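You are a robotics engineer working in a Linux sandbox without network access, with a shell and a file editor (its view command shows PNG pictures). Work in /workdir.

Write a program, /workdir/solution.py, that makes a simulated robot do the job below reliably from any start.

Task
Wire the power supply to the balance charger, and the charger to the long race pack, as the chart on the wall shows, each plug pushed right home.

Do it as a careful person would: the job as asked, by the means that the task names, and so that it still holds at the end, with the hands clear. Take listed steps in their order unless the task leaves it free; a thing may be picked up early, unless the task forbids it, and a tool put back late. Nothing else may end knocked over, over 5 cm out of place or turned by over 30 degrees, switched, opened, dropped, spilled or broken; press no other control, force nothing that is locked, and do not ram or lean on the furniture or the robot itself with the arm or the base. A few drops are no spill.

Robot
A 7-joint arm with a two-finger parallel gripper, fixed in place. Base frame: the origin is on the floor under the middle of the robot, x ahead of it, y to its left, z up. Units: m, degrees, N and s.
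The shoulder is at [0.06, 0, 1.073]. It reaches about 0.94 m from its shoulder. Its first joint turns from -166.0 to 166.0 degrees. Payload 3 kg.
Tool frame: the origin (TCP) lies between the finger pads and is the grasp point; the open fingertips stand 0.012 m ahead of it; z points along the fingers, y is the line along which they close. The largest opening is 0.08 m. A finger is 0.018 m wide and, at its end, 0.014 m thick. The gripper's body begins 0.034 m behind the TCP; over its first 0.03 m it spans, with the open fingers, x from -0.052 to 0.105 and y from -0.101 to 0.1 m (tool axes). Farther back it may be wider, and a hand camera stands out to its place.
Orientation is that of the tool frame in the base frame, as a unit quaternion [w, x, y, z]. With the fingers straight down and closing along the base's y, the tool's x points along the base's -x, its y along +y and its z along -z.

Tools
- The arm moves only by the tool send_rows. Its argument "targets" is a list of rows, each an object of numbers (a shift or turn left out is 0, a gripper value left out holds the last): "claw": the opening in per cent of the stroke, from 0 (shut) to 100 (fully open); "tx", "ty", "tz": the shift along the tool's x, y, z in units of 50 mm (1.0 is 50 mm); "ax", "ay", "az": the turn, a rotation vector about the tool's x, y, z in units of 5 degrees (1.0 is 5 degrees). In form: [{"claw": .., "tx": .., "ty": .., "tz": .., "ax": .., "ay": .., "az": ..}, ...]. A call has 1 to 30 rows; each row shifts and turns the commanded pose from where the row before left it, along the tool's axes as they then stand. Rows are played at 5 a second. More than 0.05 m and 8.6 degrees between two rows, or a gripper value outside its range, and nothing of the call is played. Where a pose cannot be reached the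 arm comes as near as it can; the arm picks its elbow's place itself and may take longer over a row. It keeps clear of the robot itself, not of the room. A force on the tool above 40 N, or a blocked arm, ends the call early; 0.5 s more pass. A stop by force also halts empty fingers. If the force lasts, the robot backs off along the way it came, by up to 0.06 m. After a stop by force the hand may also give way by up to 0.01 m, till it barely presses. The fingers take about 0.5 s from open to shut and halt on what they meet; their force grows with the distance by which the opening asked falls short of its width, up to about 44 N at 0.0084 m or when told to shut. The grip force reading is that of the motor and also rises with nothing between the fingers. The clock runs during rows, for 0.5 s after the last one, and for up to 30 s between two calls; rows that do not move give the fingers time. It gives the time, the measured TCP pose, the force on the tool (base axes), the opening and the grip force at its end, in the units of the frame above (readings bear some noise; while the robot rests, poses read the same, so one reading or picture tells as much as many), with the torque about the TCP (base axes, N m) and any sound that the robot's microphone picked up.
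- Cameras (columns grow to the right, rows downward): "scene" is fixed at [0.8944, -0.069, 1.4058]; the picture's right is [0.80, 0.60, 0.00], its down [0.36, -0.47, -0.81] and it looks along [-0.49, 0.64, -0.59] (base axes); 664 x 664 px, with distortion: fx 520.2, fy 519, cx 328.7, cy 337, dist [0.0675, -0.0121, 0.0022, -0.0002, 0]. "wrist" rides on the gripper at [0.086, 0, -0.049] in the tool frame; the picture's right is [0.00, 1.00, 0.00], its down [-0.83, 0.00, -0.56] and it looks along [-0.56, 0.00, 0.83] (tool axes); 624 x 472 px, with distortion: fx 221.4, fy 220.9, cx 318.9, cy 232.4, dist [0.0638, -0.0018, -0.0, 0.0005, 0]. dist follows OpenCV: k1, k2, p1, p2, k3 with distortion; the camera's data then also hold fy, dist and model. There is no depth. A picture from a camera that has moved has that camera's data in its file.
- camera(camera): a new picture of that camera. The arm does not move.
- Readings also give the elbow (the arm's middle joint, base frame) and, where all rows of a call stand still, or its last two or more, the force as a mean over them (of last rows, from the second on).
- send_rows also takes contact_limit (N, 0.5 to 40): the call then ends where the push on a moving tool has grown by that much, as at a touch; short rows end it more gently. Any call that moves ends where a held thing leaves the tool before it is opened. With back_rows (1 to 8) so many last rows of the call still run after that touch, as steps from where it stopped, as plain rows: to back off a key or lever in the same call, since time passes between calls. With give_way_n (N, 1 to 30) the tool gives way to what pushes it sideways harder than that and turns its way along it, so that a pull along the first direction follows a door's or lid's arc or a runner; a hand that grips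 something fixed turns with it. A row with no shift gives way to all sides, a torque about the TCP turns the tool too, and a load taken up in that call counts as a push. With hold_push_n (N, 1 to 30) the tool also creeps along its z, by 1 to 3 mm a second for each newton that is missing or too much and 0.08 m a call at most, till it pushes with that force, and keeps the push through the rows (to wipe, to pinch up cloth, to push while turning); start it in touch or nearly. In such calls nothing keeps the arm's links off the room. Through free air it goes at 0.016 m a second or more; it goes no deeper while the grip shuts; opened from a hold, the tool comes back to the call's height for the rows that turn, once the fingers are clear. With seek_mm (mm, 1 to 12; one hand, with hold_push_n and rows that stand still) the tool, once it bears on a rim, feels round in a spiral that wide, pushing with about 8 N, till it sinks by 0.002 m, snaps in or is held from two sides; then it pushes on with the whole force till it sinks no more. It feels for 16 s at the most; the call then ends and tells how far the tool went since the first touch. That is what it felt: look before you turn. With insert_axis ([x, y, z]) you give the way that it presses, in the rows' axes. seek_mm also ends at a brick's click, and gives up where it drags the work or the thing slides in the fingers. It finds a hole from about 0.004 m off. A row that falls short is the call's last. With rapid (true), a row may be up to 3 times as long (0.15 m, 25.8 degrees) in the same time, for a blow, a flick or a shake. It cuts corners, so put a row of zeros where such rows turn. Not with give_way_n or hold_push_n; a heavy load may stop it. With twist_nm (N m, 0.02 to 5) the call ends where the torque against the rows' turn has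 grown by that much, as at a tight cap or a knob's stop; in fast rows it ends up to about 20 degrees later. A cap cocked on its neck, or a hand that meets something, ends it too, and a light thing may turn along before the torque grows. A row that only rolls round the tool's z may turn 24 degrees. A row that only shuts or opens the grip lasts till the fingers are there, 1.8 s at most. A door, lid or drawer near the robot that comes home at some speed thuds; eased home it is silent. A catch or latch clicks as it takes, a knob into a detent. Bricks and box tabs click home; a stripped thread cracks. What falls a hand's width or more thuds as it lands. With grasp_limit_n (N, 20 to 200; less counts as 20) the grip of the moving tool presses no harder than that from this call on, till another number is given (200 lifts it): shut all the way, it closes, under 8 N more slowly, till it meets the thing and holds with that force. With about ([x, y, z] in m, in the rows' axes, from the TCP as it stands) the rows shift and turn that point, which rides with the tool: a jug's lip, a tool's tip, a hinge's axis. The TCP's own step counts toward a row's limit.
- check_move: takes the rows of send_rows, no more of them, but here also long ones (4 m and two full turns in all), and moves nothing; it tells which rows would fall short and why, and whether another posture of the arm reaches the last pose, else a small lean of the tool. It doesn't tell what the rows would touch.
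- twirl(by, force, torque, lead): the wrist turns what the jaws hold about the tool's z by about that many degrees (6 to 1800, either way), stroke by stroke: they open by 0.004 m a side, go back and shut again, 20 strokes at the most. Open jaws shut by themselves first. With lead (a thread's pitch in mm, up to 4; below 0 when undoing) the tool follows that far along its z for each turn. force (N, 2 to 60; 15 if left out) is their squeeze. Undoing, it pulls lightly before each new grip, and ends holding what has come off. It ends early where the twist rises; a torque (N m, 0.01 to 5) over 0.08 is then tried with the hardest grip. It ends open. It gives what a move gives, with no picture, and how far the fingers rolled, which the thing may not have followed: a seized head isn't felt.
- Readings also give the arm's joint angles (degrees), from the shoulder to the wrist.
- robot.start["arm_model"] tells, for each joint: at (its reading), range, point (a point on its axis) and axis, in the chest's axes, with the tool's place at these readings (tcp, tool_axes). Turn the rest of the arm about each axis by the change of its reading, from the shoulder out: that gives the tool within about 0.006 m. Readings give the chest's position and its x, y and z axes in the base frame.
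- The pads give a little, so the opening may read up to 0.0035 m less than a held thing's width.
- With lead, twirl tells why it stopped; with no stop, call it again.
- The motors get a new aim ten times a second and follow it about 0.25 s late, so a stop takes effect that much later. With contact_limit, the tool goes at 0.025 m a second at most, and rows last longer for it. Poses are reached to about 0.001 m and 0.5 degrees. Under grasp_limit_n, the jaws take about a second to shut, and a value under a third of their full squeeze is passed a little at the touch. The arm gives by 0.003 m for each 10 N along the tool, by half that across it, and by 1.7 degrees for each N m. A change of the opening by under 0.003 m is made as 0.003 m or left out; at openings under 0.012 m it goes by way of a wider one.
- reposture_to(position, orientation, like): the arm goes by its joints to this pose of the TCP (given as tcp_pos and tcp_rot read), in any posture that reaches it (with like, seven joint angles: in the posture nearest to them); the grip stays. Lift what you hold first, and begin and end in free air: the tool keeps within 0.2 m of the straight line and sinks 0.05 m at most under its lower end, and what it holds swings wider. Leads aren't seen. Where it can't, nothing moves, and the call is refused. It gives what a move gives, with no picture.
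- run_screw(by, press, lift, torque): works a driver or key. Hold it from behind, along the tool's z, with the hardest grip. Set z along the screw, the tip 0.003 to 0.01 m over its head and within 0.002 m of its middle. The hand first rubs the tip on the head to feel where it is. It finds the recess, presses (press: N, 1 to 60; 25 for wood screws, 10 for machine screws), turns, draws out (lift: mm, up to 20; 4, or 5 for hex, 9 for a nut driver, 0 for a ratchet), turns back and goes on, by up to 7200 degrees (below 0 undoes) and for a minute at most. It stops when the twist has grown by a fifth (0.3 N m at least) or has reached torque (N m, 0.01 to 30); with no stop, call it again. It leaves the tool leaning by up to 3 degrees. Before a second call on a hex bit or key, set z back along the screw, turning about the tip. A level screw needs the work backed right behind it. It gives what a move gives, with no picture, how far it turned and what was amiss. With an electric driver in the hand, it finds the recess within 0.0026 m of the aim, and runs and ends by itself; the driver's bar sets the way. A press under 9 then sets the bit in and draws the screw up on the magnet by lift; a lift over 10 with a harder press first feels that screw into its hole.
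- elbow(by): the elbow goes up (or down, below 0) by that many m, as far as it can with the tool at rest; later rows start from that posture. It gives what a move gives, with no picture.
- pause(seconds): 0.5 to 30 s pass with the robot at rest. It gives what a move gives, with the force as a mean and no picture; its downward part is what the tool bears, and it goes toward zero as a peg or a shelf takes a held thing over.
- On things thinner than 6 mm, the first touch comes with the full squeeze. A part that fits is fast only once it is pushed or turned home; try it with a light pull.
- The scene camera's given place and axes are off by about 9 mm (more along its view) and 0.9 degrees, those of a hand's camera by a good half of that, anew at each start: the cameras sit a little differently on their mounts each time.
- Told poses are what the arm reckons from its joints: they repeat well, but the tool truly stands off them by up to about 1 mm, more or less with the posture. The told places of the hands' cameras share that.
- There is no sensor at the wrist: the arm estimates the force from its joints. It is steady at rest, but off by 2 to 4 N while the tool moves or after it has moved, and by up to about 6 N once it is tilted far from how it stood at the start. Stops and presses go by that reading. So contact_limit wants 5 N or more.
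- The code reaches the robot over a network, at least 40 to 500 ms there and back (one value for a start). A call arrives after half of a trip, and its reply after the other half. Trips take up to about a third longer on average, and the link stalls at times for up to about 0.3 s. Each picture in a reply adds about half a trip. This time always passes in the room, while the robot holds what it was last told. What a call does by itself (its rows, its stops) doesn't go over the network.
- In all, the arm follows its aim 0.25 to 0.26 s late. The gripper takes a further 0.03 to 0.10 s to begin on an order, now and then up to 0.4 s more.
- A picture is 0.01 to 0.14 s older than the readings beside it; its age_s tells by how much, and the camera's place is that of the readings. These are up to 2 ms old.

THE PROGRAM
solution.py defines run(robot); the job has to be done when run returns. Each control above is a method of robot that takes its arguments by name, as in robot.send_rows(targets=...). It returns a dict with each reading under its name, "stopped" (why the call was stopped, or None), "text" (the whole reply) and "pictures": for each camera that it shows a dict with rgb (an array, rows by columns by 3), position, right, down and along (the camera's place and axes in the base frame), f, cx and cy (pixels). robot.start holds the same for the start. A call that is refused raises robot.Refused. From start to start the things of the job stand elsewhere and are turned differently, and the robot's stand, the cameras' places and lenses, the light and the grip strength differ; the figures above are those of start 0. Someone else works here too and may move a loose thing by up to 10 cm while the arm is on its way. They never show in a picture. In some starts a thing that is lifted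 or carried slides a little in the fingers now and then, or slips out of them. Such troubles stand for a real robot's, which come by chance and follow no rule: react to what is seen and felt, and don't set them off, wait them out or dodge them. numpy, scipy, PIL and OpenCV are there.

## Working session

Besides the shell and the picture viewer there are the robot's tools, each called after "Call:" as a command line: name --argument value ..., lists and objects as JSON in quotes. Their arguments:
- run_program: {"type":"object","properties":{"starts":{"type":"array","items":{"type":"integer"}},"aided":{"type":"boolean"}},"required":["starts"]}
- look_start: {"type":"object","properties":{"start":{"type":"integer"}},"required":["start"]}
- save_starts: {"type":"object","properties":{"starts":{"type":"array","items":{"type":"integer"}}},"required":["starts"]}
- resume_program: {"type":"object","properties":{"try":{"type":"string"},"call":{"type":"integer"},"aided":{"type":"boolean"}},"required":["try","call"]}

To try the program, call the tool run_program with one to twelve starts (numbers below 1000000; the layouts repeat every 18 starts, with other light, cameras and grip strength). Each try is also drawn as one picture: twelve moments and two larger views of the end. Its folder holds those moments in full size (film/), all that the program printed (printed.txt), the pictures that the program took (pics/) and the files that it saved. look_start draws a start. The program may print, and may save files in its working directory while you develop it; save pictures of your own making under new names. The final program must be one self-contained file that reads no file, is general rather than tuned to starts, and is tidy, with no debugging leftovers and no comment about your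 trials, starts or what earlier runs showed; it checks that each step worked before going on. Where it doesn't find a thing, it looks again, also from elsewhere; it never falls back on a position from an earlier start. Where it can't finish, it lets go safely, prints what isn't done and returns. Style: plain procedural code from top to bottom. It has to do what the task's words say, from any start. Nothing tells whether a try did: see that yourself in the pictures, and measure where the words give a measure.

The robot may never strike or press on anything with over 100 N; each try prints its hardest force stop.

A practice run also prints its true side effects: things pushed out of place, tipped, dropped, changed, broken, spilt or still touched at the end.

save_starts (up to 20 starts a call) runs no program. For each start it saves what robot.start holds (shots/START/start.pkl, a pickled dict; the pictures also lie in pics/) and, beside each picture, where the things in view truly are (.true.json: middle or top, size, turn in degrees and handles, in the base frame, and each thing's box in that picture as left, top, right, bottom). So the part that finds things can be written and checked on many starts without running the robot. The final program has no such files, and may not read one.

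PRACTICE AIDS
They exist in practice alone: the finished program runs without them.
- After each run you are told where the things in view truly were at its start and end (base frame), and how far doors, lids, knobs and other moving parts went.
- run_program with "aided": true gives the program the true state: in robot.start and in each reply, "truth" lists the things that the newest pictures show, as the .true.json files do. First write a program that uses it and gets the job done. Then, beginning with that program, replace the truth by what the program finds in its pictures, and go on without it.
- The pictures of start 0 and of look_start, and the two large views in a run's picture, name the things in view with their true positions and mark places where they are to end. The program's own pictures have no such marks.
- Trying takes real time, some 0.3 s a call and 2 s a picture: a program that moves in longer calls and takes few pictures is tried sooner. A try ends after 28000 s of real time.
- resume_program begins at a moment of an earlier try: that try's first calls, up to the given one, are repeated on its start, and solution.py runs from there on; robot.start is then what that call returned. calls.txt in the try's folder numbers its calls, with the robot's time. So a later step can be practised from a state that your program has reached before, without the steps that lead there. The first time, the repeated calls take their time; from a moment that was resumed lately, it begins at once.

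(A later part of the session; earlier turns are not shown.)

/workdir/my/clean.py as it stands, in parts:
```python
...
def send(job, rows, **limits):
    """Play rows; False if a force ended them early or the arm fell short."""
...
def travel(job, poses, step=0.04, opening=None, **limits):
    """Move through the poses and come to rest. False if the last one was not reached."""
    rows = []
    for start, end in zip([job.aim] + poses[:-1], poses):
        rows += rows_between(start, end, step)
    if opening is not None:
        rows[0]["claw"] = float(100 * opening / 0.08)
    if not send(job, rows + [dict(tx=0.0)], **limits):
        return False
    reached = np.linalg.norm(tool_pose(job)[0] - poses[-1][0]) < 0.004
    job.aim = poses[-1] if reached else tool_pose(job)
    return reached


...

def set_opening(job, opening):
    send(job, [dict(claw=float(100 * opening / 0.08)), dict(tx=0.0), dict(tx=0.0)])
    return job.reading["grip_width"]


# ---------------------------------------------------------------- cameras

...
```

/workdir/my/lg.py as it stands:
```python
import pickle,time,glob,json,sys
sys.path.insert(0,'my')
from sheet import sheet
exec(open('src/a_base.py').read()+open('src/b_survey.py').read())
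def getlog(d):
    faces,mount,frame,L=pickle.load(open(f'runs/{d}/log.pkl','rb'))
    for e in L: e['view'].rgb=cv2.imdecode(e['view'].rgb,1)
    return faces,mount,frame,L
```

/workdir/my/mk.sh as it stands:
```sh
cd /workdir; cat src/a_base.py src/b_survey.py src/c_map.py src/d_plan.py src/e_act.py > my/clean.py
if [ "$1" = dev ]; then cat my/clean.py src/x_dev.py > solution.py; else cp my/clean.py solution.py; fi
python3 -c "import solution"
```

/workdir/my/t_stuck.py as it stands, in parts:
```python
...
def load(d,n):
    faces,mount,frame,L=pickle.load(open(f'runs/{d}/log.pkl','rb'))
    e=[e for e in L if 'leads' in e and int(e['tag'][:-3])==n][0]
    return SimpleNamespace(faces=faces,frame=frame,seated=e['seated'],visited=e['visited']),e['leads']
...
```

```bash
cd /workdir; for d in runs/035_*; do echo $d $(grep '^END' $d/dev.txt); done; grep -n -B3 -A3 'force on the tool' runs/035_start{117,212,214,203}/dev.txt | cut -c1-170 | head -90
```

```text
runs/035_start112 END 10 real1397 B1 B1 dr2 dr0 R0 R0 dw3 UNTWIST dw3 B4 B4 W3 W3 R2 dr2 UNTWIST LAY R2x R2
runs/035_start117 END 10 real1555 B1 B1 R0 R0 dr2 dw3 dw3 dr2 B4 B4 dw3 dw3 R2 R2 tw3 MISSINGw W3 W3
runs/035_start200 END 10 real1454 dr2 dr2 B1 B1 R0 R0 db4 R2 dr2 dw3 R2 W3 W3 B4 B4
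runs/035_start201 END 10 real1238 dw3 dr2 B1 B1 R0 R0 db4 W3 W3 R2 R2 B4 B4
runs/035_start203 END 10 real1524 B1 B1 R0 R0 dw3 R2 R2 db4 db4 B4 B4 W3 - LAY W3x dw3 tw3 W3
runs/035_start206 END 10 real1190 dr2 R0 R0 dr2 B1 B1 W3 W3 B4 B4 R2 R2
runs/035_start207 END 10 real1285 B1 B1 R0 R0 dr2 dw3 dw3 R2 R2 B4 B4 W3 W3
runs/035_start212 END 10 real1372 dr2 B1 B1 R0 R0 dw3 R2 R2 B4 B4 NOTAKE dw3 W3 - - W3
runs/035_start214 END 10 real1579 db1 db1 R0 R0 dr2 db4 dw3 db4 B1 B1 W3 W3 R2 R2 B4 B4
runs/035_start215 END 10 real1613 dw3 db4 db4 dr2 R0 db1 R0 dr2 B1 B1 W3 W3 R2 R2 B4 B4
runs/035_start117/dev.txt-73-  R2 ('charger', 'OUT +')
runs/035_start117/dev.txt-74-MAP 15 t905 real36 r0:8 r2:8 b1:11<0 b4:13<2<3 w3:28<4 min0.43 
runs/035_start117/dev.txt-75-  order w3 ready False ['-196,-261,9,69,0 room20 leaves-30 skew0']
runs/035_start117/dev.txt:76:    stop t929 p-164,-304,14 tilt6.6 w5.1 F-2,1,0 j51,19 row 1: the force on the tool passe
runs/035_start117/dev.txt:77:  take True dz0.7 t929 p-164,-304,14 tilt6.6 w5.1 F-2,1,0 j51,19 row 1: the force on the tool passe
runs/035_start117/dev.txt-78-  tw3 n12 at -163,-305,14,35 to -233,-345,14,-55 room7.3 gain2.0
runs/035_start117/dev.txt-79-  MISSINGw
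runs/035_start117/dev.txt-80-MAP 16 t980 real74 r0:9 r2:8 b1:13<0 b4:11<2 w3:10 min0.60 
--
runs/035_start212/dev.txt-57-  B4 ('pack', '-')
runs/035_start212/dev.txt-58-MAP 11 t891 real45 r0:8 r2:9<4 b1:13<0 b4:11 w3:8 min0.60 
runs/035_start212/dev.txt-59-  order w3 ready False ['-137,-313,6,36,0 room12 leaves1 skew0', '-130,-384,6,39,0 room34 leaves-4 skew0']
runs/035_start212/dev.txt:60:    stop t918 p-267,-436,18 tilt2.2 w12.0 F-0,-1,3 j-35,3 row 6: the force on the tool passe
runs/035_start212/dev.txt-61-  take False dz98.1 t923 p-266,-436,112 tilt2.1 w12.0 F0,-1,1 j-21,18 
runs/035_start212/dev.txt-62-  dw3 n11 at -266,-436,14,-76 to -336,-436,14,-76 room12.9 gain1.0
runs/035_start212/dev.txt-63-MAP 12 t951 real37 r0:8 r2:9<4 b1:20<0 b4:12 w3:8 min0.60 
--
runs/035_start214/dev.txt-25-  dr2 n19 at -116,-23,14,-11 to -212,-49,14,-11 room11.2 gain0.6
runs/035_start214/dev.txt-26-MAP 6 t449 real37 r0:9 r2:5<3 b1:13 b4:15 w3:8 min0.60 
runs/035_start214/dev.txt-27-  order b1 b4 w3 r2 ready False ['-183,41,6,29,0 room10 leaves1 skew0', '-190,79,6,20,0 room9 leaves-7 skew0']
runs/035_start214/dev.txt:28:    stop t481 p-252,-208,14 tilt6.2 w7.0 F-0,2,4 j30,3 row 1: the force on the tool passe
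runs/035_start214/dev.txt:29:  take True dz0.0 t481 p-252,-208,14 tilt6.2 w7.0 F-0,2,4 j30,3 row 1: the force on the tool passe
runs/035_start214/dev.txt-30-  db4 n5 at -251,-208,14,-37 to -216,-268,14,-37 room9.4 gain0.6
runs/035_start214/dev.txt-31-MAP 7 t515 real35 r0:9 r2:6<3 b1:13 b4:15 w3:8 min0.60 
runs/035_start214/dev.txt-32-  order b1 b4 w3 r2 ready False ['-183,40,6,29,0 room10 leaves-0 skew0', '-190,79,6,20,0 room9 leaves-8 skew0']
--
runs/035_start214/dev.txt-34-  dw3 n6 at -250,-93,14,-3 to -308,-77,14,-3 room15.5 gain0.7
runs/035_start214/dev.txt-35-MAP 8 t582 real64 r0:9 r2:5<3 b1:13 b4:15 w3:11 min0.60 
runs/035_start214/dev.txt-36-  order b1 b4 w3 r2 ready False ['-183,41,6,30,0 room10 leaves1 skew0', '-190,79,6,20,0 room9 leaves-8 skew0']
runs/035_start214/dev.txt:37:    stop t621 p-280,-186,14 tilt2.9 w13.6 F1,1,1 j41,9 row 1: the force on the tool passe
runs/035_start214/dev.txt:38:  take True dz0.8 t621 p-280,-186,14 tilt2.9 w13.6 F1,1,1 j41,9 row 1: the force on the tool passe
runs/035_start214/dev.txt-39-  db4 n7 at -279,-186,14,-69 to -244,-246,14,-69 room4.2 gain0.5
runs/035_start214/dev.txt-40-MAP 9 t656 real45 r0:8 r2:5<3 b1:13 b4:15 w3:11 min0.60 
runs/035_start214/dev.txt-41-  order b1 b4 w3 r2 ready False ['-183,40,6,30,0 room10 leaves2 skew0', '-190,79,6,19,0 room9 leaves-7 skew0']
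--
runs/035_start203/dev.txt-45-  db4 n21 at -272,-195,14,55 to -222,-108,14,55 room7.7 gain2.7
runs/035_start203/dev.txt-46-MAP 9 t649 real39 r0:8 r2:8 b1:12<0 b4:16 w3:10<4 min0.60 
runs/035_start203/dev.txt-47-  order b4 w3 ready False ['-211,-100,6,49,0 room30 leaves-9 skew0']
runs/035_start203/dev.txt:48:    stop t676 p-225,-269,14 tilt4.4 w10.9 F-1,0,-1 j6,5 row 1: the force on the tool passe
runs/035_start203/dev.txt:49:  take True dz0.9 t676 p-225,-269,14 tilt4.4 w10.9 F-1,0,-1 j6,5 row 1: the force on the tool passe
runs/035_start203/dev.txt-50-  db4 n21 at -223,-270,14,55 to -213,-308,14,55 room5.8 gain1.5
runs/035_start203/dev.txt-51-MAP 10 t710 real36 r0:8 r2:8 b1:17<0 b4:13 w3:9<4 min0.60 
runs/035_start203/dev.txt-52-  order b4 w3 ready True ['-218,-111,6,52,0 room17 leaves25 skew0', '-192,-298,6,22,0 room26 leaves-1 skew0']
--
runs/035_start203/dev.txt-76-MAP 14 t995 real31 r0:8 r2:9<4<3 b1:12<0 b4:12<3 w3:11 min0.56 
runs/035_start203/dev.txt-77-  order w3 ready False []
runs/035_start203/dev.txt-78-  take True dz-0.5 t1019 p-63,-323,16 tilt7.6 w2.4 F-1,0,2 j-34,19 
runs/035_start203/dev.txt:79:    stop t1024 p-119,-291,30 tilt7.8 w2.4 F3,-2,2 j-37,14 row 3: the force on the tool chang
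runs/035_start203/dev.txt-80-  dw3 n19 at -63,-323,17,-15 to -202,-243,17,-15 room2.1 gain2.0
runs/035_start203/dev.txt-81-MAP 15 t1052 real40 r0:8 r2:9<4<3 b1:12<0 b4:11<3 w3:13 min0.48 
runs/035_start203/dev.txt-82-  order w3 ready False []
```

View /workdir/runs/035_start117/film.png

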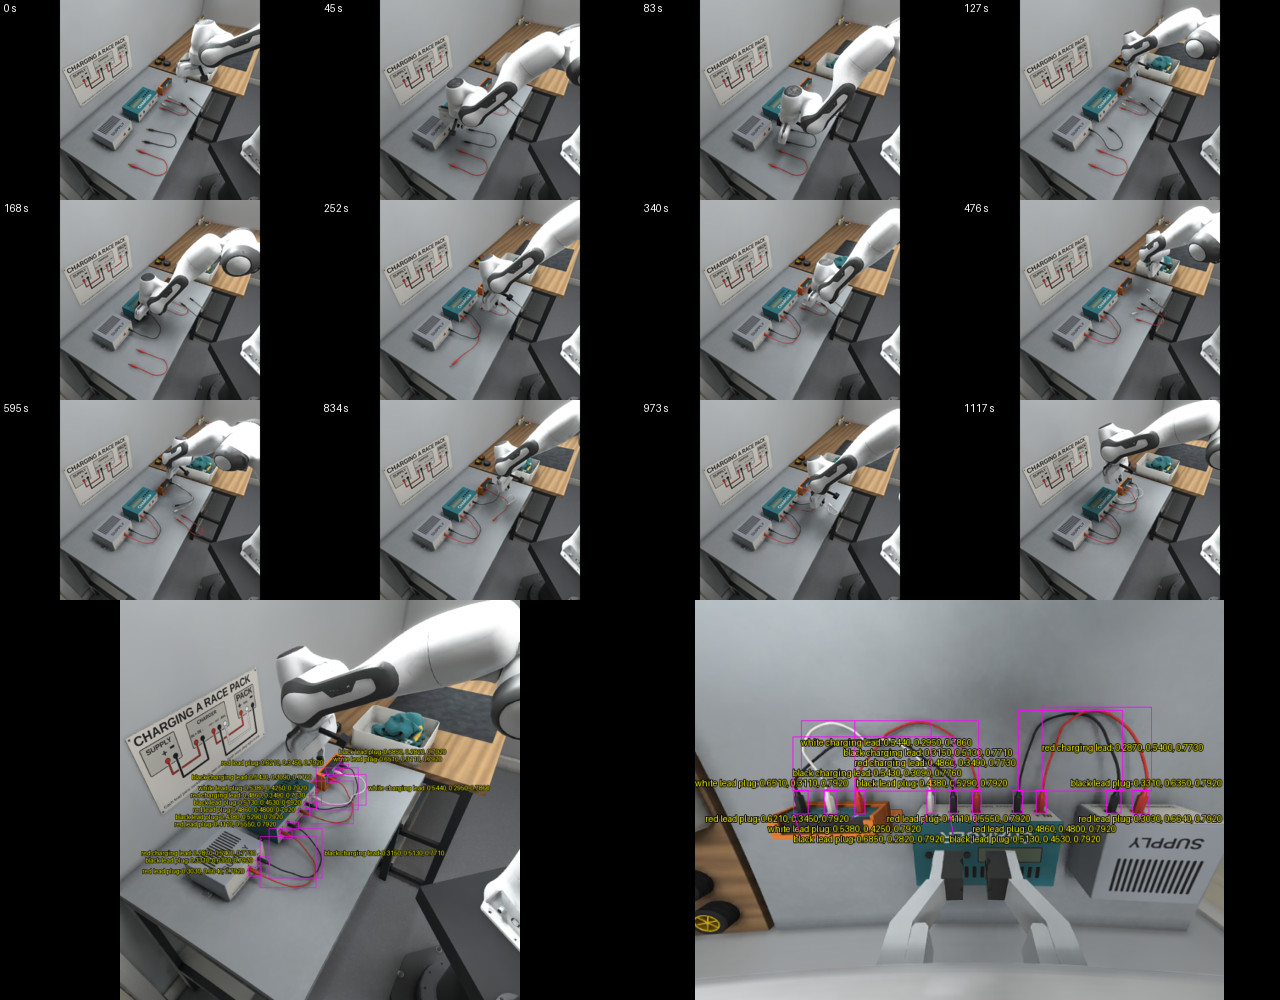

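```bash
cd /workdir; grep -B7 -A6 'LAY ' runs/035_start112/dev.txt | grep -v ^END | cut -c1-150; echo; grep -B6 -A14 '  LAY ' runs/035_start203/dev.txt | grep -v ^END| cut -c1-150; python3 my/seq.py "035_start117:8-17 035_start203:12-16 035_start112:13-17" "y0=0.1,y1=-0.56,S=450"
```

```text
  take True dz0.8 t927 p-167,-142,14 tilt6.6 w2.2 F-1,-2,5 j-24,1 
  dr2 n17 at -167,-141,14,-34 to -228,-176,14,-34 room13.4 gain2.5
    stop t954 p-178,161,149 tilt-15.1 w12.2 F0,-0,-0 j-64,83 SHORT
  UNTWIST t954 p-178,161,149 tilt-15.1 w12.2 F0,-0,-0 j-64,83 SHORT -> t958 p-130,161,260 tilt8.3 w12.2 F1,-0,0 j-3,49 
MAP 15 t961 real31 r0:8 r2:6 b1:11<0 b4:11<3 w3:11 min0.60 
  order r2 ready True ['-169,-228,6,299,0 room8 leaves50 skew0']
  take True dz-0.1 t982 p-178,-213,14 tilt3.3 w10.9 F-0,-1,0 j-13,1 
  LAY -178,-197,14
  R2x ('pack', '+')
MAP 16 t1034 real28 r0:8 r2:7 b1:11<0 b4:11<3 w3:11 min0.60 
  order r2 ready True ['-156,-212,6,321,0 room7 leaves50 skew-30']
  take True dz1.2 t1054 p-173,-198,16 tilt2.7 w9.8 F-1,-1,4 j1,4 
  inhand 1.5 7.5 w9.7 true pitch2 d21,-0,-8
    press True t1074 p-26,-297,52 tilt4.6 w9.6 F-3,-0,-0 j6,15 row 3: it sank and bears again, or
  R2 ('pack', '+')
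MAP 17 t1098 real25 r0:8 r2:8 b1:11<0 b4:12<2<3 w3:11<2 min0.60 

  W3 ('charger', 'BAL')
MAP 13 t928 real31 r0:8 r2:9<4<3 b1:12<0 b4:11<3 w3:11 min0.60 
  order w3 ready True ['-183,-280,6,295,0 room31 leaves50 skew0']
  take True dz-0.1 t949 p-190,-263,14 tilt3.3 w11.1 F-0,-1,1 j-36,10 
  inhand 0.0 7.0 w11.1 true pitch0 d10,0,-8
    press False t967 p-26,-342,50 tilt8.0 w0.0 F-1,-0,1 j-29,27 row 3: the held thing left the too
  LAY -98,-422,14
  W3x ('pack', 'BAL')
MAP 14 t995 real31 r0:8 r2:9<4<3 b1:12<0 b4:12<3 w3:11 min0.56 
  order w3 ready False []
  take True dz-0.5 t1019 p-63,-323,16 tilt7.6 w2.4 F-1,0,2 j-34,19 
    stop t1024 p-119,-291,30 tilt7.8 w2.4 F3,-2,2 j-37,14 row 3: the force on the tool chang
  dw3 n19 at -63,-323,17,-15 to -202,-243,17,-15 room2.1 gain2.0
MAP 15 t1052 real40 r0:8 r2:9<4<3 b1:12<0 b4:11<3 w3:13 min0.48 
  order w3 ready False []
  take True dz0.3 t1078 p-155,-250,14 tilt6.0 w2.0 F-1,1,1 j-45,12 
  tw3 n15 at -154,-250,14,-38 to -204,-250,14,-94 room3.1 gain2.6
MAP 16 t1111 real29 r0:8 r2:8<4<3 b1:11<0 b4:10<3 w3:11 min0.60 
  order w3 ready True ['-146,-331,6,303,0 room17 leaves50 skew-0']
  take True dz0.7 t1134 p-157,-316,15 tilt3.9 w11.1 F1,1,2 j-14,10 
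  inhand 0.0 8.0 w11.1 true pitch1 d8,0,-8
```

View /workdir/my/z.png

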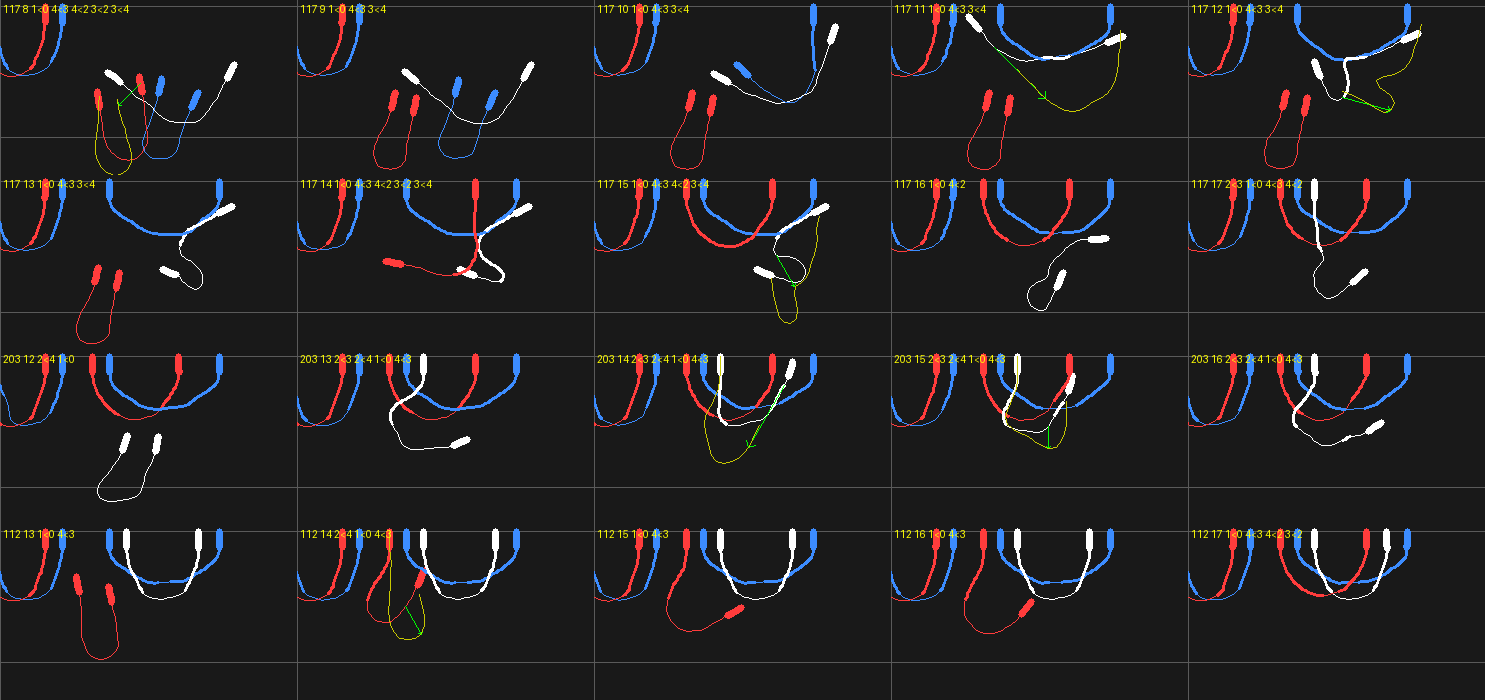

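```bash
cd /workdir; awk '{for(i=1;i<=NF;i++) if($i ~ /^[0-9]+\.[0-9]$/ && $i>978 && $i<1012){print; break}}' runs/035_start112/calls.txt | cut -c1-200 | head -20; python3 - <<'EOF'
exec(open('my/lg.py').read())
faces,mount,frame,L=pickle.load(open('runs/035_start112/log.pkl','rb'))
for e in L:
    if e['tag'] in('15act','16act'): print(e['tag'],e['t'],(e['tool'][0]*1000).round(1),e['w'])
EOF
```

```text
492 979.3 s send_rows
493 981.4 s send_rows
494 982.9 s send_rows
495 992.2 s send_rows
496 992.4 s camera
497 994.6 s send_rows
498 1003.2 s send_rows
499 1005.6 s send_rows
500 1007.9 s send_rows
501 1009.6 s send_rows
502 1011.1 s send_rows
15act 972.5 [-181.5 -212.4  115.2] 0.0181
15act 992.2 [ -63.8 -297.7   73.7] 0.0109
16act 1044.7 [-173.3 -197.6  115. ] 0.0299
16act 1064.3 [ -58.3 -297.4   74.4] 0.0097
16act 1066.6 [ -46.5 -296.7   52.3] 0.0097
```

```bash
cd /workdir; python3 - <<'EOF'
exec(open('my/lg.py').read())
R=[]
for f in sorted(glob.glob('runs/03[25]_*/log.pkl')+glob.glob('runs/02[678]_*/log.pkl')):
    try: faces,mount,frame,L=pickle.load(open(f,'rb'))
    except Exception: continue
    for e in L:
        p=e['tool'][0]*1000
        if e['tag'].endswith('act') and abs(p[2]-74)<4 and abs(p[0]+60)<8:
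            R.append((round(float(np.hypot(p[0]+60,p[2]-74)),1),f[5:-8],round(float(p[1]))))
R.sort(reverse=True); print(len(R),R[:14],np.median([r[0] for r in R]))
EOF
```

```text
431 [(3.9, '035_start112', -298), (3.2, '027_start64', 112), (2.6, '028_start77', -388), (2.5, '027_start66', -144), (2.3, '032_start130', -298), (2.2, '035_start215', 153), (2.2, '028_start74', 152), (2.2, '028_start69', -181), (2.2, '026_start45', 112), (2.1, '032_start139', 113), (2.1, '028_start82', -39), (2.0, '028_start61', -297), (2.0, '026_start39', -182), (2.0, '026_start39', -344)] 1.0
```

```bash
cd /workdir; python3 - <<'EOF'
s=open('src/a_base.py').read()
s=s.replace("poses[-1][0]) < 0.004","poses[-1][0]) < 0.006")
old='''def set_opening(job, opening):
    send(job, [dict(claw=float(100 * opening / 0.08)), dict(tx=0.0), dict(tx=0.0)])
    return job.reading["grip_width"]
'''
new='''def set_opening(job, opening):
    """Open or shut the fingers; a second time if a force has halted them."""
    rows = [dict(claw=float(100 * opening / 0.08)), dict(tx=0.0), dict(tx=0.0)]
    if not send(job, rows):
        send(job, rows)
'''
assert old in s; s=s.replace(old,new)
open('src/a_base.py','w').write(s)
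EOF
grep -n 'set_opening' src/*.py; sh my/mk.sh dev; awk 'length>120' my/clean.py; python3 -m pyflakes my/clean.py
```

```text
src/a_base.py:203:def set_opening(job, opening):
src/e_act.py:90:    set_opening(job, opening)
src/e_act.py:96:    set_opening(job, 0.018)
src/e_act.py:123:    set_opening(job, 0)
src/e_act.py:212:        set_opening(job, 0)
src/x_aided.py:45:    w=set_opening(job,0); st(job,'shut'); z0=tool_pose(job)[0][2]; shot(job,f'{k}shut')
src/x_aided.py:47:        set_opening(job,op); move(job,np.r_[g[:2],0.11],R); return False
src/x_aided.py:62:    set_opening(job,0.018); st(job,'open')
src/y_fault.py:19:            set_opening(job, 0.02); set_opening(job, 0); _ev('FAULTDROP')
python3.13: No module named pyflakes
```

Call:
run_program --starts '[216,217,220,222,223,226,227,228,229,231]'

```text
start 216: the program ran to its end; ended at 1282 s after 547 calls; force stops 0; side effects: none; picture: runs/036_start216/film.png
truly, at the start (base frame, m): red charging lead middle [0.129, 0.648, 0.753]; red lead plug middle [0.158, 0.759, 0.755], turned -37.0 degrees; red lead plug middle [0.226, 0.708, 0.755], turned -37.0 degrees; black charging lead middle [0.187, 0.458, 0.751]; black lead plug middle [0.261, 0.544, 0.755], turned -62.0 degrees; black lead plug middle [0.3, 0.47, 0.755], turned -62.0 degrees; red charging lead middle [0.358, 0.414, 0.753]; red lead plug middle [0.347, 0.528, 0.755], turned -16.0 degrees; red lead plug middle [0.428, 0.505, 0.755], turned -16.0 degrees; white charging lead middle [0.505, 0.354, 0.753]; white lead plug middle [0.554, 0.453, 0.755], turned -48.0 degrees; white lead plug middle [0.61, 0.391, 0.755], turned -48.0 degrees; black charging lead middle [0.438, 0.273, 0.753]; black lead plug middle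 [0.528, 0.343, 0.756], turned -74.0 degrees; black lead plug middle [0.552, 0.262, 0.755], turned -74.0 degrees
truly, at the end (base frame, m): red charging lead middle [0.252, 0.647, 0.772]; red lead plug middle [0.268, 0.77, 0.792], turned -45.0 degrees; red lead plug middle [0.376, 0.661, 0.792], turned -45.0 degrees; black charging lead middle [0.278, 0.619, 0.772]; black lead plug middle [0.296, 0.741, 0.792], turned -45.0 degrees; black lead plug middle [0.402, 0.635, 0.792], turned -45.0 degrees; red charging lead middle [0.451, 0.453, 0.776]; red lead plug middle [0.451, 0.587, 0.792], turned -45.0 degrees; red lead plug middle [0.586, 0.451, 0.792], turned -45.0 degrees; white charging lead middle [0.492, 0.407, 0.773]; white lead plug middle [0.502, 0.531, 0.792], turned -45.0 degrees; white lead plug middle [0.616, 0.418, 0.792], turned -45.0 degrees; black charging lead middle [0.506, 0.417, 0.777]; black lead plug middle [0.478, 0.56, 0.792], turned -45.0 degrees; black lead plug middle [0.649, 0.388, 0.792], turned -45.0 degrees
All five leads are plugged in as the chart shows.

start 217: the program ran to its end; ended at 1167 s after 522 calls; force stops 0; side effects: none; picture: runs/036_start217/film.png
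truly, at the start (base frame, m): red charging lead middle [-0.045, 0.617, 0.753]; red lead plug middle [0.035, 0.697, 0.755], turned -67.0 degrees; red lead plug middle [0.068, 0.62, 0.755], turned -67.0 degrees; black charging lead middle [0.045, 0.514, 0.752]; black lead plug middle [0.134, 0.586, 0.755], turned -73.0 degrees; black lead plug middle [0.159, 0.505, 0.755], turned -73.0 degrees; red charging lead middle [0.177, 0.516, 0.756]; red lead plug middle [0.174, 0.634, 0.755], turned -51.0 degrees; red lead plug middle [0.227, 0.569, 0.755], turned -51.0 degrees; white charging lead middle [0.386, 0.27, 0.753]; white lead plug middle [0.39, 0.381, 0.755], turned -24.0 degrees; white lead plug middle [0.466, 0.346, 0.755], turned -24.0 degrees; black charging lead middle [0.483, 0.224, 0.753]; black lead plug middle [0.534, 0.326, 0.755], turned -48.0 degrees; black lead plug middle [0.59, 0.263, 0.755], turned -48.0 degrees
truly, at the end (base frame, m): red charging lead middle [0.146, 0.61, 0.772]; red lead plug middle [0.161, 0.734, 0.792], turned -45.0 degrees; red lead plug middle [0.27, 0.626, 0.792], turned -45.0 degrees; black charging lead middle [0.174, 0.583, 0.772]; black lead plug middle [0.19, 0.706, 0.792], turned -45.0 degrees; black lead plug middle [0.296, 0.599, 0.792], turned -46.0 degrees; red charging lead middle [0.366, 0.41, 0.782]; red lead plug middle [0.345, 0.551, 0.792], turned -45.0 degrees; red lead plug middle [0.48, 0.416, 0.792], turned -45.0 degrees; white charging lead middle [0.387, 0.371, 0.77]; white lead plug middle [0.396, 0.495, 0.792], turned -45.0 degrees; white lead plug middle [0.509, 0.382, 0.792], turned -46.0 degrees; black charging lead middle [0.399, 0.381, 0.778]; black lead plug middle [0.372, 0.524, 0.792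], turned -45.0 degrees; black lead plug middle [0.543, 0.352, 0.792], turned -45.0 degrees
All five leads are plugged in as the chart shows.

start 220: the program ran to its end; ended at 1063 s after 497 calls; force stops 0; side effects: none; picture: runs/036_start220/film.png
truly, at the start (base frame, m): red charging lead middle [0.416, 0.511, 0.753]; red lead plug middle [0.516, 0.566, 0.755], turned -83.0 degrees; red lead plug middle [0.526, 0.482, 0.755], turned -83.0 degrees; black charging lead middle [0.438, 0.408, 0.753]; black lead plug middle [0.55, 0.388, 0.755], turned -122.0 degrees; black lead plug middle [0.506, 0.316, 0.755], turned -122.0 degrees; red charging lead middle [0.388, 0.17, 0.753]; red lead plug middle [0.484, 0.232, 0.755], turned -79.0 degrees; red lead plug middle [0.5, 0.149, 0.755], turned -79.0 degrees; white charging lead middle [0.379, 0.066, 0.753]; white lead plug middle [0.474, 0.112, 0.755], turned -90.0 degrees; white lead plug middle [0.489, 0.028, 0.755], turned -87.0 degrees; black charging lead middle [0.37, 0.044, 0.753]; black lead plug middle [0.483, 0.062, 0.755], turned -102.0 degrees; black lead plug middle [0.463, -0.02, 0.755], turned -103.0 degrees
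truly, at the end (base frame, m): red charging lead middle [0.485, 0.378, 0.772]; red lead plug middle [0.583, 0.455, 0.792], turned -91.0 degrees; red lead plug middle [0.583, 0.302, 0.792], turned -90.0 degrees; black charging lead middle [0.485, 0.34, 0.771]; black lead plug middle [0.583, 0.415, 0.792], turned -90.0 degrees; black lead plug middle [0.583, 0.264, 0.792], turned -90.0 degrees; red charging lead middle [0.49, 0.099, 0.776]; red lead plug middle [0.583, 0.196, 0.792], turned -90.0 degrees; red lead plug middle [0.583, 0.005, 0.792], turned -90.0 degrees; white charging lead middle [0.486, 0.04, 0.771]; white lead plug middle [0.58, 0.12, 0.792], turned -90.0 degrees; white lead plug middle [0.58, -0.04, 0.792], turned -90.0 degrees; black charging lead middle [0.503, 0.037, 0.776]; black lead plug middle [0.583, 0.158, 0.792], turned -90.0 degrees; black lead plug middle [0.584, -0.085, 0.792], turned -90.0 degrees
All five leads are plugged in as the chart shows.

start 222: the program ran to its end; ended at 1213 s after 575 calls; force stops 0; side effects: none; picture: runs/036_start222/film.png
truly, at the start (base frame, m): red charging lead middle [0.014, 0.643, 0.753]; red lead plug middle [0.089, 0.729, 0.755], turned -63.0 degrees; red lead plug middle [0.127, 0.655, 0.755], turned -63.0 degrees; black charging lead middle [0.208, 0.563, 0.753]; black lead plug middle [0.253, 0.668, 0.755], turned -45.0 degrees; black lead plug middle [0.313, 0.608, 0.755], turned -45.0 degrees; red charging lead middle [0.236, 0.473, 0.753]; red lead plug middle [0.247, 0.577, 0.755], turned -18.0 degrees; red lead plug middle [0.327, 0.551, 0.755], turned -18.0 degrees; white charging lead middle [0.248, 0.377, 0.752]; white lead plug middle [0.31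, 0.469, 0.755], turned -56.0 degrees; white lead plug middle [0.357, 0.399, 0.755], turned -56.0 degrees; black charging lead middle [0.4, 0.274, 0.753]; black lead plug middle [0.45, 0.377, 0.755], turned -47.0 degrees; black lead plug middle [0.507, 0.315, 0.755], turned -47.0 degrees
truly, at the end (base frame, m): red charging lead middle [0.146, 0.682, 0.772]; red lead plug middle [0.161, 0.805, 0.792], turned -45.0 degrees; red lead plug middle [0.27, 0.697, 0.792], turned -45.0 degrees; black charging lead middle [0.173, 0.654, 0.773]; black lead plug middle [0.19, 0.777, 0.792], turned -45.0 degrees; black lead plug middle [0.297, 0.67, 0.792], turned -45.0 degrees; red charging lead middle [0.34, 0.496, 0.776]; red lead plug middle [0.345, 0.622, 0.792], turned -45.0 degrees; red lead plug middle [0.48, 0.487, 0.792], turned -45.0 degrees; white charging lead middle [0.386, 0.442, 0.771]; white lead plug middle [0.396, 0.566, 0.792], turned -45.0 degrees; white lead plug middle [0.509, 0.453, 0.792], turned -45.0 degrees; black charging lead middle [0.398, 0.451, 0.781]; black lead plug middle [0.372, 0.595, 0.792], turned -45.0 degrees; black lead plug middle [0.543, 0.423, 0.792], turned -46.0 degrees
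All five leads are plugged in as the chart shows.

start 223: the program ran to its end; ended at 928 s after 493 calls; force stops 0; side effects: none; picture: runs/036_start223/film.png
truly, at the start (base frame, m): red charging lead middle [0.126, 0.64, 0.753]; red lead plug middle [0.151, 0.752, 0.755], turned -34.0 degrees; red lead plug middle [0.22, 0.704, 0.755], turned -34.0 degrees; black charging lead middle [0.219, 0.514, 0.753]; black lead plug middle [0.273, 0.614, 0.755], turned -50.0 degrees; black lead plug middle [0.327, 0.549, 0.755], turned -50.0 degrees; red charging lead middle [0.357, 0.381, 0.753]; red lead plug middle [0.388, 0.491, 0.755], turned -37.0 degrees; red lead plug middle [0.455, 0.44, 0.755], turned -37.0 degrees; white charging lead middle [0.549, 0.295, 0.753]; white lead plug middle [0.561, 0.399, 0.755], turned -30.0 degrees; white lead plug middle [0.634, 0.357, 0.755], turned -30.0 degrees; black charging lead middle [0.398, 0.26, 0.752]; black lead plug middle [0.481, 0.338, 0.755], turned -69.0 degrees; black lead plug middle [0.512, 0.259, 0.755], turned -69.0 degrees
truly, at the end (base frame, m): red charging lead middle [0.287, 0.611, 0.773]; red lead plug middle [0.303, 0.734, 0.792], turned -45.0 degrees; red lead plug middle [0.411, 0.626, 0.792], turned -45.0 degrees; black charging lead middle [0.315, 0.583, 0.771]; black lead plug middle [0.331, 0.706, 0.792], turned -45.0 degrees; black lead plug middle [0.438, 0.599, 0.792], turned -45.0 degrees; red charging lead middle [0.487, 0.419, 0.772]; red lead plug middle [0.486, 0.551, 0.792], turned -45.0 degrees; red lead plug middle [0.621, 0.416, 0.792], turned -45.0 degrees; white charging lead middle [0.529, 0.374, 0.78]; white lead plug middle [0.538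, 0.495, 0.792], turned -45.0 degrees; white lead plug middle [0.651, 0.382, 0.792], turned -45.0 degrees; black charging lead middle [0.541, 0.381, 0.778]; black lead plug middle [0.513, 0.524, 0.792], turned -45.0 degrees; black lead plug middle [0.685, 0.352, 0.792], turned -45.0 degrees
All five leads are plugged in as the chart shows.

start 226: the program ran to its end; ended at 1232 s after 559 calls; force stops 0; side effects: none; picture: runs/036_start226/film.png
truly, at the start (base frame, m): red charging lead middle [0.065, 0.674, 0.753]; red lead plug middle [0.07, 0.787, 0.755], turned -24.0 degrees; red lead plug middle [0.147, 0.753, 0.755], turned -24.0 degrees; black charging lead middle [0.187, 0.588, 0.753]; black lead plug middle [0.231, 0.693, 0.755], turned -44.0 degrees; black lead plug middle [0.291, 0.634, 0.755], turned -44.0 degrees; red charging lead middle [0.226, 0.442, 0.754]; red lead plug middle [0.268, 0.552, 0.755], turned -39.0 degrees; red lead plug middle [0.317, 0.496, 0.755], turned -36.0 degrees; white charging lead middle [0.276, 0.375, 0.753]; white lead plug middle [0.344, 0.452, 0.755], turned -64.0 degrees; white lead plug middle [0.39, 0.392, 0.755], turned -63.0 degrees; black charging lead middle [0.492, 0.212, 0.753]; black lead plug middle [0.519, 0.323, 0.755], turned -35.0 degrees; black lead plug middle [0.588, 0.274, 0.755], turned -35.0 degrees; teal club t-shirt middle [0.711, 0.084, 0.798], its own corners (two of the hem, then the upper outer ends) [[0.783, 0.024, 0.757], [0.69, 0.078, 0.756], [0.859, 0.119, 0.766], [0.718, -0.007, 0.755]], the middle of its top edge [0.656, 0.186, 0.758], 12% lying open
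truly, at the end (base frame, m): red charging lead middle [0.181, 0.644, 0.778]; red lead plug middle [0.197, 0.77, 0.792], turned -46.0 degrees; red lead plug middle [0.305, 0.661, 0.792], turned -45.0 degrees; black charging lead middle [0.209, 0.619, 0.771]; black lead plug middle [0.225, 0.741, 0.792], turned -45.0 degrees; black lead plug middle [0.332, 0.635, 0.792], turned -45.0 degrees; red charging lead middle [0.379, 0.455, 0.775]; red lead plug middle [0.38, 0.587, 0.792], turned -45.0 degrees; red lead plug middle [0.515, 0.452, 0.792], turned -45.0 degrees; white charging lead middle [0.421, 0.408, 0.77]; white lead plug middle [0.432, 0.531, 0.792], turned -45.0 degrees; white lead plug middle [0.545, 0.418, 0.792], turned -45.0 degrees; black charging lead middle [0.435, 0.416, 0.779]; black lead plug middle [0.407, 0.56, 0.792], turned -45.0 degrees; black lead plug middle [0.579, 0.388, 0.792], turned -45.0 degrees
All five leads are plugged in as the chart shows.

start 227: the program ran to its end; ended at 844 s after 439 calls; force stops 0; side effects: none; picture: runs/036_start227/film.png
truly, at the start (base frame, m): red charging lead middle [0.123, 0.632, 0.753]; red lead plug middle [0.14, 0.745, 0.755], turned -30.0 degrees; red lead plug middle [0.213, 0.702, 0.755], turned -30.0 degrees; black charging lead middle [0.213, 0.552, 0.753]; black lead plug middle [0.246, 0.661, 0.755], turned -39.0 degrees; black lead plug middle [0.312, 0.608, 0.755], turned -39.0 degrees; red charging lead middle [0.286, 0.427, 0.753]; red lead plug middle [0.341, 0.528, 0.755], turned -49.0 degrees; red lead plug middle [0.394, 0.462, 0.755], turned -52.0 degrees; white charging lead middle [0.307, 0.339, 0.754]; white lead plug middle [0.393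, 0.4, 0.755], turned -78.0 degrees; white lead plug middle [0.421, 0.325, 0.755], turned -76.0 degrees; black charging lead middle [0.557, 0.217, 0.753]; black lead plug middle [0.614, 0.315, 0.755], turned -52.0 degrees; black lead plug middle [0.666, 0.249, 0.755], turned -52.0 degrees
truly, at the end (base frame, m): red charging lead middle [0.216, 0.611, 0.774]; red lead plug middle [0.232, 0.734, 0.792], turned -45.0 degrees; red lead plug middle [0.34, 0.626, 0.792], turned -45.0 degrees; black charging lead middle [0.245, 0.582, 0.771]; black lead plug middle [0.261, 0.706, 0.792], turned -44.0 degrees; black lead plug middle [0.367, 0.599, 0.792], turned -45.0 degrees; red charging lead middle [0.417, 0.418, 0.772]; red lead plug middle [0.415, 0.551, 0.792], turned -45.0 degrees; red lead plug middle [0.55, 0.416, 0.792], turned -45.0 degrees; white charging lead middle [0.457, 0.371, 0.77]; white lead plug middle [0.467, 0.495, 0.792], turned -44.0 degrees; white lead plug middle [0.58, 0.382, 0.792], turned -46.0 degrees; black charging lead middle [0.47, 0.38, 0.78]; black lead plug middle [0.442, 0.524, 0.792], turned -45.0 degrees; black lead plug middle [0.614, 0.352, 0.792], turned -45.0 degrees
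All five leads are plugged in as the chart shows.

start 228: the program ran to its end; ended at 931 s after 493 calls; force stops 0; side effects: none; picture: runs/036_start228/film.png
truly, at the start (base frame, m): red charging lead middle [-0.008, 0.654, 0.753]; red lead plug middle [0.074, 0.732, 0.755], turned -68.0 degrees; red lead plug middle [0.106, 0.654, 0.755], turned -68.0 degrees; black charging lead middle [0.21, 0.534, 0.753]; black lead plug middle [0.216, 0.647, 0.755], turned -25.0 degrees; black lead plug middle [0.292, 0.612, 0.755], turned -25.0 degrees; red charging lead middle [0.275, 0.414, 0.753]; red lead plug middle [0.312, 0.522, 0.755], turned -41.0 degrees; red lead plug middle [0.376, 0.467, 0.755], turned -41.0 degrees; white charging lead middle [0.413, 0.289, 0.752]; white lead plug middle [0.431, 0.39, 0.755], turned -23.0 degrees; white lead plug middle [0.508, 0.357, 0.755], turned -23.0 degrees; black charging lead middle [0.434, 0.192, 0.752]; black lead plug middle [0.48, 0.296, 0.755], turned -45.0 degrees; black lead plug middle [0.539, 0.237, 0.755], turned -45.0 degrees
truly, at the end (base frame, m): red charging lead middle [0.216, 0.61, 0.773]; red lead plug middle [0.232, 0.734, 0.792], turned -45.0 degrees; red lead plug middle [0.34, 0.626, 0.792], turned -45.0 degrees; black charging lead middle [0.245, 0.582, 0.771]; black lead plug middle [0.261, 0.706, 0.792], turned -45.0 degrees; black lead plug middle [0.367, 0.599, 0.792], turned -45.0 degrees; red charging lead middle [0.416, 0.418, 0.775]; red lead plug middle [0.415, 0.551, 0.792], turned -45.0 degrees; red lead plug middle [0.55, 0.416, 0.792], turned -45.0 degrees; white charging lead middle [0.45, 0.38, 0.772]; white lead plug middle [0.467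, 0.495, 0.792], turned -45.0 degrees; white lead plug middle [0.58, 0.382, 0.792], turned -45.0 degrees; black charging lead middle [0.471, 0.379, 0.78]; black lead plug middle [0.442, 0.524, 0.792], turned -45.0 degrees; black lead plug middle [0.614, 0.352, 0.792], turned -45.0 degrees
All five leads are plugged in as the chart shows.

start 229: the program ran to its end; ended at 1535 s after 687 calls; force stops 1, the hardest at 40 N; side effects: none; picture: runs/036_start229/film.png
truly, at the start (base frame, m): red charging lead middle [-0.032, 0.522, 0.751]; red lead plug middle [0.026, 0.62, 0.755], turned -52.0 degrees; red lead plug middle [0.077, 0.554, 0.755], turned -52.0 degrees; black charging lead middle [0.135, 0.51, 0.753]; black lead plug middle [0.181, 0.609, 0.755], turned -46.0 degrees; black lead plug middle [0.239, 0.562, 0.755], turned -45.0 degrees; red charging lead middle [0.156, 0.504, 0.753]; red lead plug middle [0.223, 0.6, 0.755], turned -57.0 degrees; red lead plug middle [0.264, 0.526, 0.755], turned -52.0 degrees; white charging lead middle [0.29, 0.352, 0.753]; white lead plug middle [0.302, 0.462, 0.755], turned -29.0 degrees; white lead plug middle [0.376, 0.422, 0.755], turned -29.0 degrees; black charging lead middle [0.299, 0.259, 0.753]; black lead plug middle [0.39, 0.328, 0.755], turned -73.0 degrees; black lead plug middle [0.411, 0.247, 0.755], turned -75.0 degrees
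truly, at the end (base frame, m): red charging lead middle [0.181, 0.575, 0.773]; red lead plug middle [0.197, 0.699, 0.792], turned -45.0 degrees; red lead plug middle [0.305, 0.591, 0.792], turned -45.0 degrees; black charging lead middle [0.209, 0.548, 0.772]; black lead plug middle [0.225, 0.671, 0.792], turned -45.0 degrees; black lead plug middle [0.332, 0.564, 0.792], turned -45.0 degrees; red charging lead middle [0.422, 0.404, 0.783]; red lead plug middle [0.38, 0.515, 0.792], turned -44.0 degrees; red lead plug middle [0.515, 0.381, 0.792], turned -45.0 degrees; white charging lead middle [0.42, 0.337, 0.771]; white lead plug middle [0.432, 0.46, 0.792], turned -45.0 degrees; white lead plug middle [0.544, 0.347, 0.792], turned -45.0 degrees; black charging lead middle [0.436, 0.346, 0.774]; black lead plug middle [0.407, 0.489, 0.792], turned -45.0 degrees; black lead plug middle [0.579, 0.317, 0.792], turned -45.0 degrees
All five leads are plugged in as the chart shows.

start 231: the program ran to its end; ended at 897 s after 466 calls; force stops 1, the hardest at 40 N; side effects: none; picture: runs/036_start231/film.png
truly, at the start (base frame, m): red charging lead middle [-0.09, 0.624, 0.752]; red lead plug middle [-0.008, 0.703, 0.755], turned -68.0 degrees; red lead plug middle [0.024, 0.625, 0.755], turned -68.0 degrees; black charging lead middle [0.096, 0.611, 0.753]; black lead plug middle [0.191, 0.673, 0.755], turned -79.0 degrees; black lead plug middle [0.208, 0.59, 0.755], turned -79.0 degrees; red charging lead middle [0.243, 0.439, 0.753]; red lead plug middle [0.276, 0.548, 0.755], turned -39.0 degrees; red lead plug middle [0.342, 0.496, 0.755], turned -39.0 degrees; white charging lead middle [0.348, 0.309, 0.753]; white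 lead plug middle [0.375, 0.417, 0.755], turned -36.0 degrees; white lead plug middle [0.442, 0.367, 0.755], turned -36.0 degrees; black charging lead middle [0.303, 0.216, 0.752]; black lead plug middle [0.347, 0.32, 0.756], turned -45.0 degrees; black lead plug middle [0.408, 0.262, 0.755], turned -45.0 degrees
truly, at the end (base frame, m): red charging lead middle [0.145, 0.611, 0.774]; red lead plug middle [0.162, 0.734, 0.792], turned -45.0 degrees; red lead plug middle [0.27, 0.626, 0.792], turned -45.0 degrees; black charging lead middle [0.173, 0.583, 0.772]; black lead plug middle [0.19, 0.706, 0.792], turned -45.0 degrees; black lead plug middle [0.297, 0.599, 0.792], turned -45.0 degrees; red charging lead middle [0.345, 0.417, 0.776]; red lead plug middle [0.345, 0.551, 0.792], turned -45.0 degrees; red lead plug middle [0.48, 0.416, 0.792], turned -45.0 degrees; white charging lead middle [0.386, 0.372, 0.771]; white lead plug middle [0.396, 0.495, 0.792], turned -44.0 degrees; white lead plug middle [0.509, 0.382, 0.792], turned -45.0 degrees; black charging lead middle [0.399, 0.38, 0.781]; black lead plug middle [0.372, 0.524, 0.792], turned -45.0 degrees; black lead plug middle [0.543, 0.352, 0.792], turned -45.0 degrees
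All five leads are plugged in as the chart shows.
```

```bash
cd /workdir; cp -r src my/src_036; for d in runs/036_*; do echo ${d:14} $(grep '^END' $d/dev.txt | cut -d' ' -f4-); done; grep -h 'force on the tool pass' runs/036_*/dev.txt | cut -c1-150
```

```text
216 R0 R0 dw3 dw3 tr2 dr2 B1 B1 db4 tw3 B4 B4 W3 W3 R2 R2
217 dr2 db4 dr2 UNTWIST B1 B1 R0 R0 W3 W3 B4 dr2 dr2 B4 R2 R2
220 - B1 B1 R0 R0 dr2 dw3 UNTWIST dw3 B4 B4 W3 W3 R2 dr2 UNTWIST R2
222 db1 R0 R0 tr2 dr2 dr2 dr2 B1 B1 db4 W3 W3 R2 R2 db4 UNTWIST B4 B4
223 B1 B1 R0 R0 dw3 R2 R2 dw3 db4 dw3 B4 B4 W3 W3
226 db1 dr2 B1 dr2 B1 R0 - - LAY R0x R0 W3 W3 dr2 - - B4 NOTAKE B4x B4 R2 R2
227 B1 B1 R0 dr0 R0 W3 W3 R2 db4 R2 B4 B4
228 db1 dw3 dr2 B1 B1 R0 R0 db4 W3 W3 R2 R2 B4 B4
229 dr2 dr2 B1 db4 dw3 UNTWIST B1 R0 dr2 dr2 R0 B4 B4 W3 W3 R2 dr2 dr2 tr2 tr2 dr2 R2
231 db1 B1 dr2 B1 R0 R0 db4 W3 W3 R2 R2 B4 B4
    stop t957 p-167,-190,15 tilt8.0 w18.4 F-0,-2,-1 j-31,-1 row 1: the force on the tool passe
    press True t169 p-10,114,50 tilt4.6 w11.1 F-2,-1,1 j5,40 row 3: the force on the tool passe
```

```bash
cd /workdir; python3 my/seq.py "036_start229:15-23 036_start226:11-14" "y0=0.1,y1=-0.56,S=560"; sed -n '/^MAP 16/,$p' runs/036_start229/dev.txt | grep -v '^MAP\|^END' | cut -c1-130;  grep -B4 -A2 'take False' runs/036_start226/dev.txt | cut -c1-140
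```

```text
  order r2 ready False []
  take True dz-0.3 t1176 p-146,-141,16 tilt4.9 w2.2 F-0,0,-0 j-31,6 
  dr2 n9 at -147,-141,16,54 to -122,-184,16,54 room11.1 gain1.1
  order r2 ready False []
  take True dz-0.1 t1237 p-135,-161,14 tilt6.0 w2.2 F-0,-2,1 j-51,9 
  dr2 n9 at -135,-161,14,43 to -146,-122,14,43 room5.7 gain1.2
  order r2 ready False []
  take True dz0.7 t1292 p-120,-177,14 tilt6.9 w2.5 F-0,-1,0 j-63,15 
    stop t1296 p-174,-175,27 tilt-1.0 w2.2 F6,1,1 j-62,27 row 11: the force on the tool chan
  tr2 n14 at -120,-176,14,35 to -185,-176,14,108 room1.0 gain2.6
  order r2 ready False []
  take True dz0.6 t1356 p-154,-190,14 tilt0.0 w2.5 F1,-1,1 j-70,32 
  tr2 n11 at -154,-190,14,90 to -167,-169,14,62 room9.2 gain0.2
  order r2 ready False []
  take True dz0.6 t1410 p-133,-180,14 tilt3.0 w2.2 F1,-1,-1 j-74,31 
    stop t1414 p-197,-178,27 tilt3.0 w2.2 F6,1,1 j-78,26 row 4: the force on the tool chang
  dr2 n15 at -133,-179,14,67 to -203,-179,14,67 room0.7 gain2.1
  order r2 ready True ['-142,-82,6,95,0 room4 leaves50 skew20']
  take True dz-0.1 t1466 p-140,-101,14 tilt-3.2 w11.2 F1,-1,1 j-74,45 
  inhand 3.0 8.5 w11.2 
    press True t1491 p-13,-297,50 tilt2.9 w10.8 F-2,-2,0 j-58,42 row 3: it sank and bears again, or
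  R2 ('pack', '+')
    press True t941 p-14,-146,51 tilt1.3 w9.9 F-17,1,6 j37,42 
  B4 ('charger', 'OUT -')
MAP 13 t969 real34 r0:9 r2:19 b1:13<0 b4:9 w3:12 min0.60 
  order b4 r2 ready True ['-99,-396,6,293,0 room7 leaves50 skew30']
  take False dz100.4 t992 p-102,-375,115 tilt6.6 w29.9 F1,1,-1 j40,29 
  B4x ('pack', '-')
MAP 14 t1012 real29 r0:9 r2:19 b1:12<0 b4:9 w3:12 min0.60 
```

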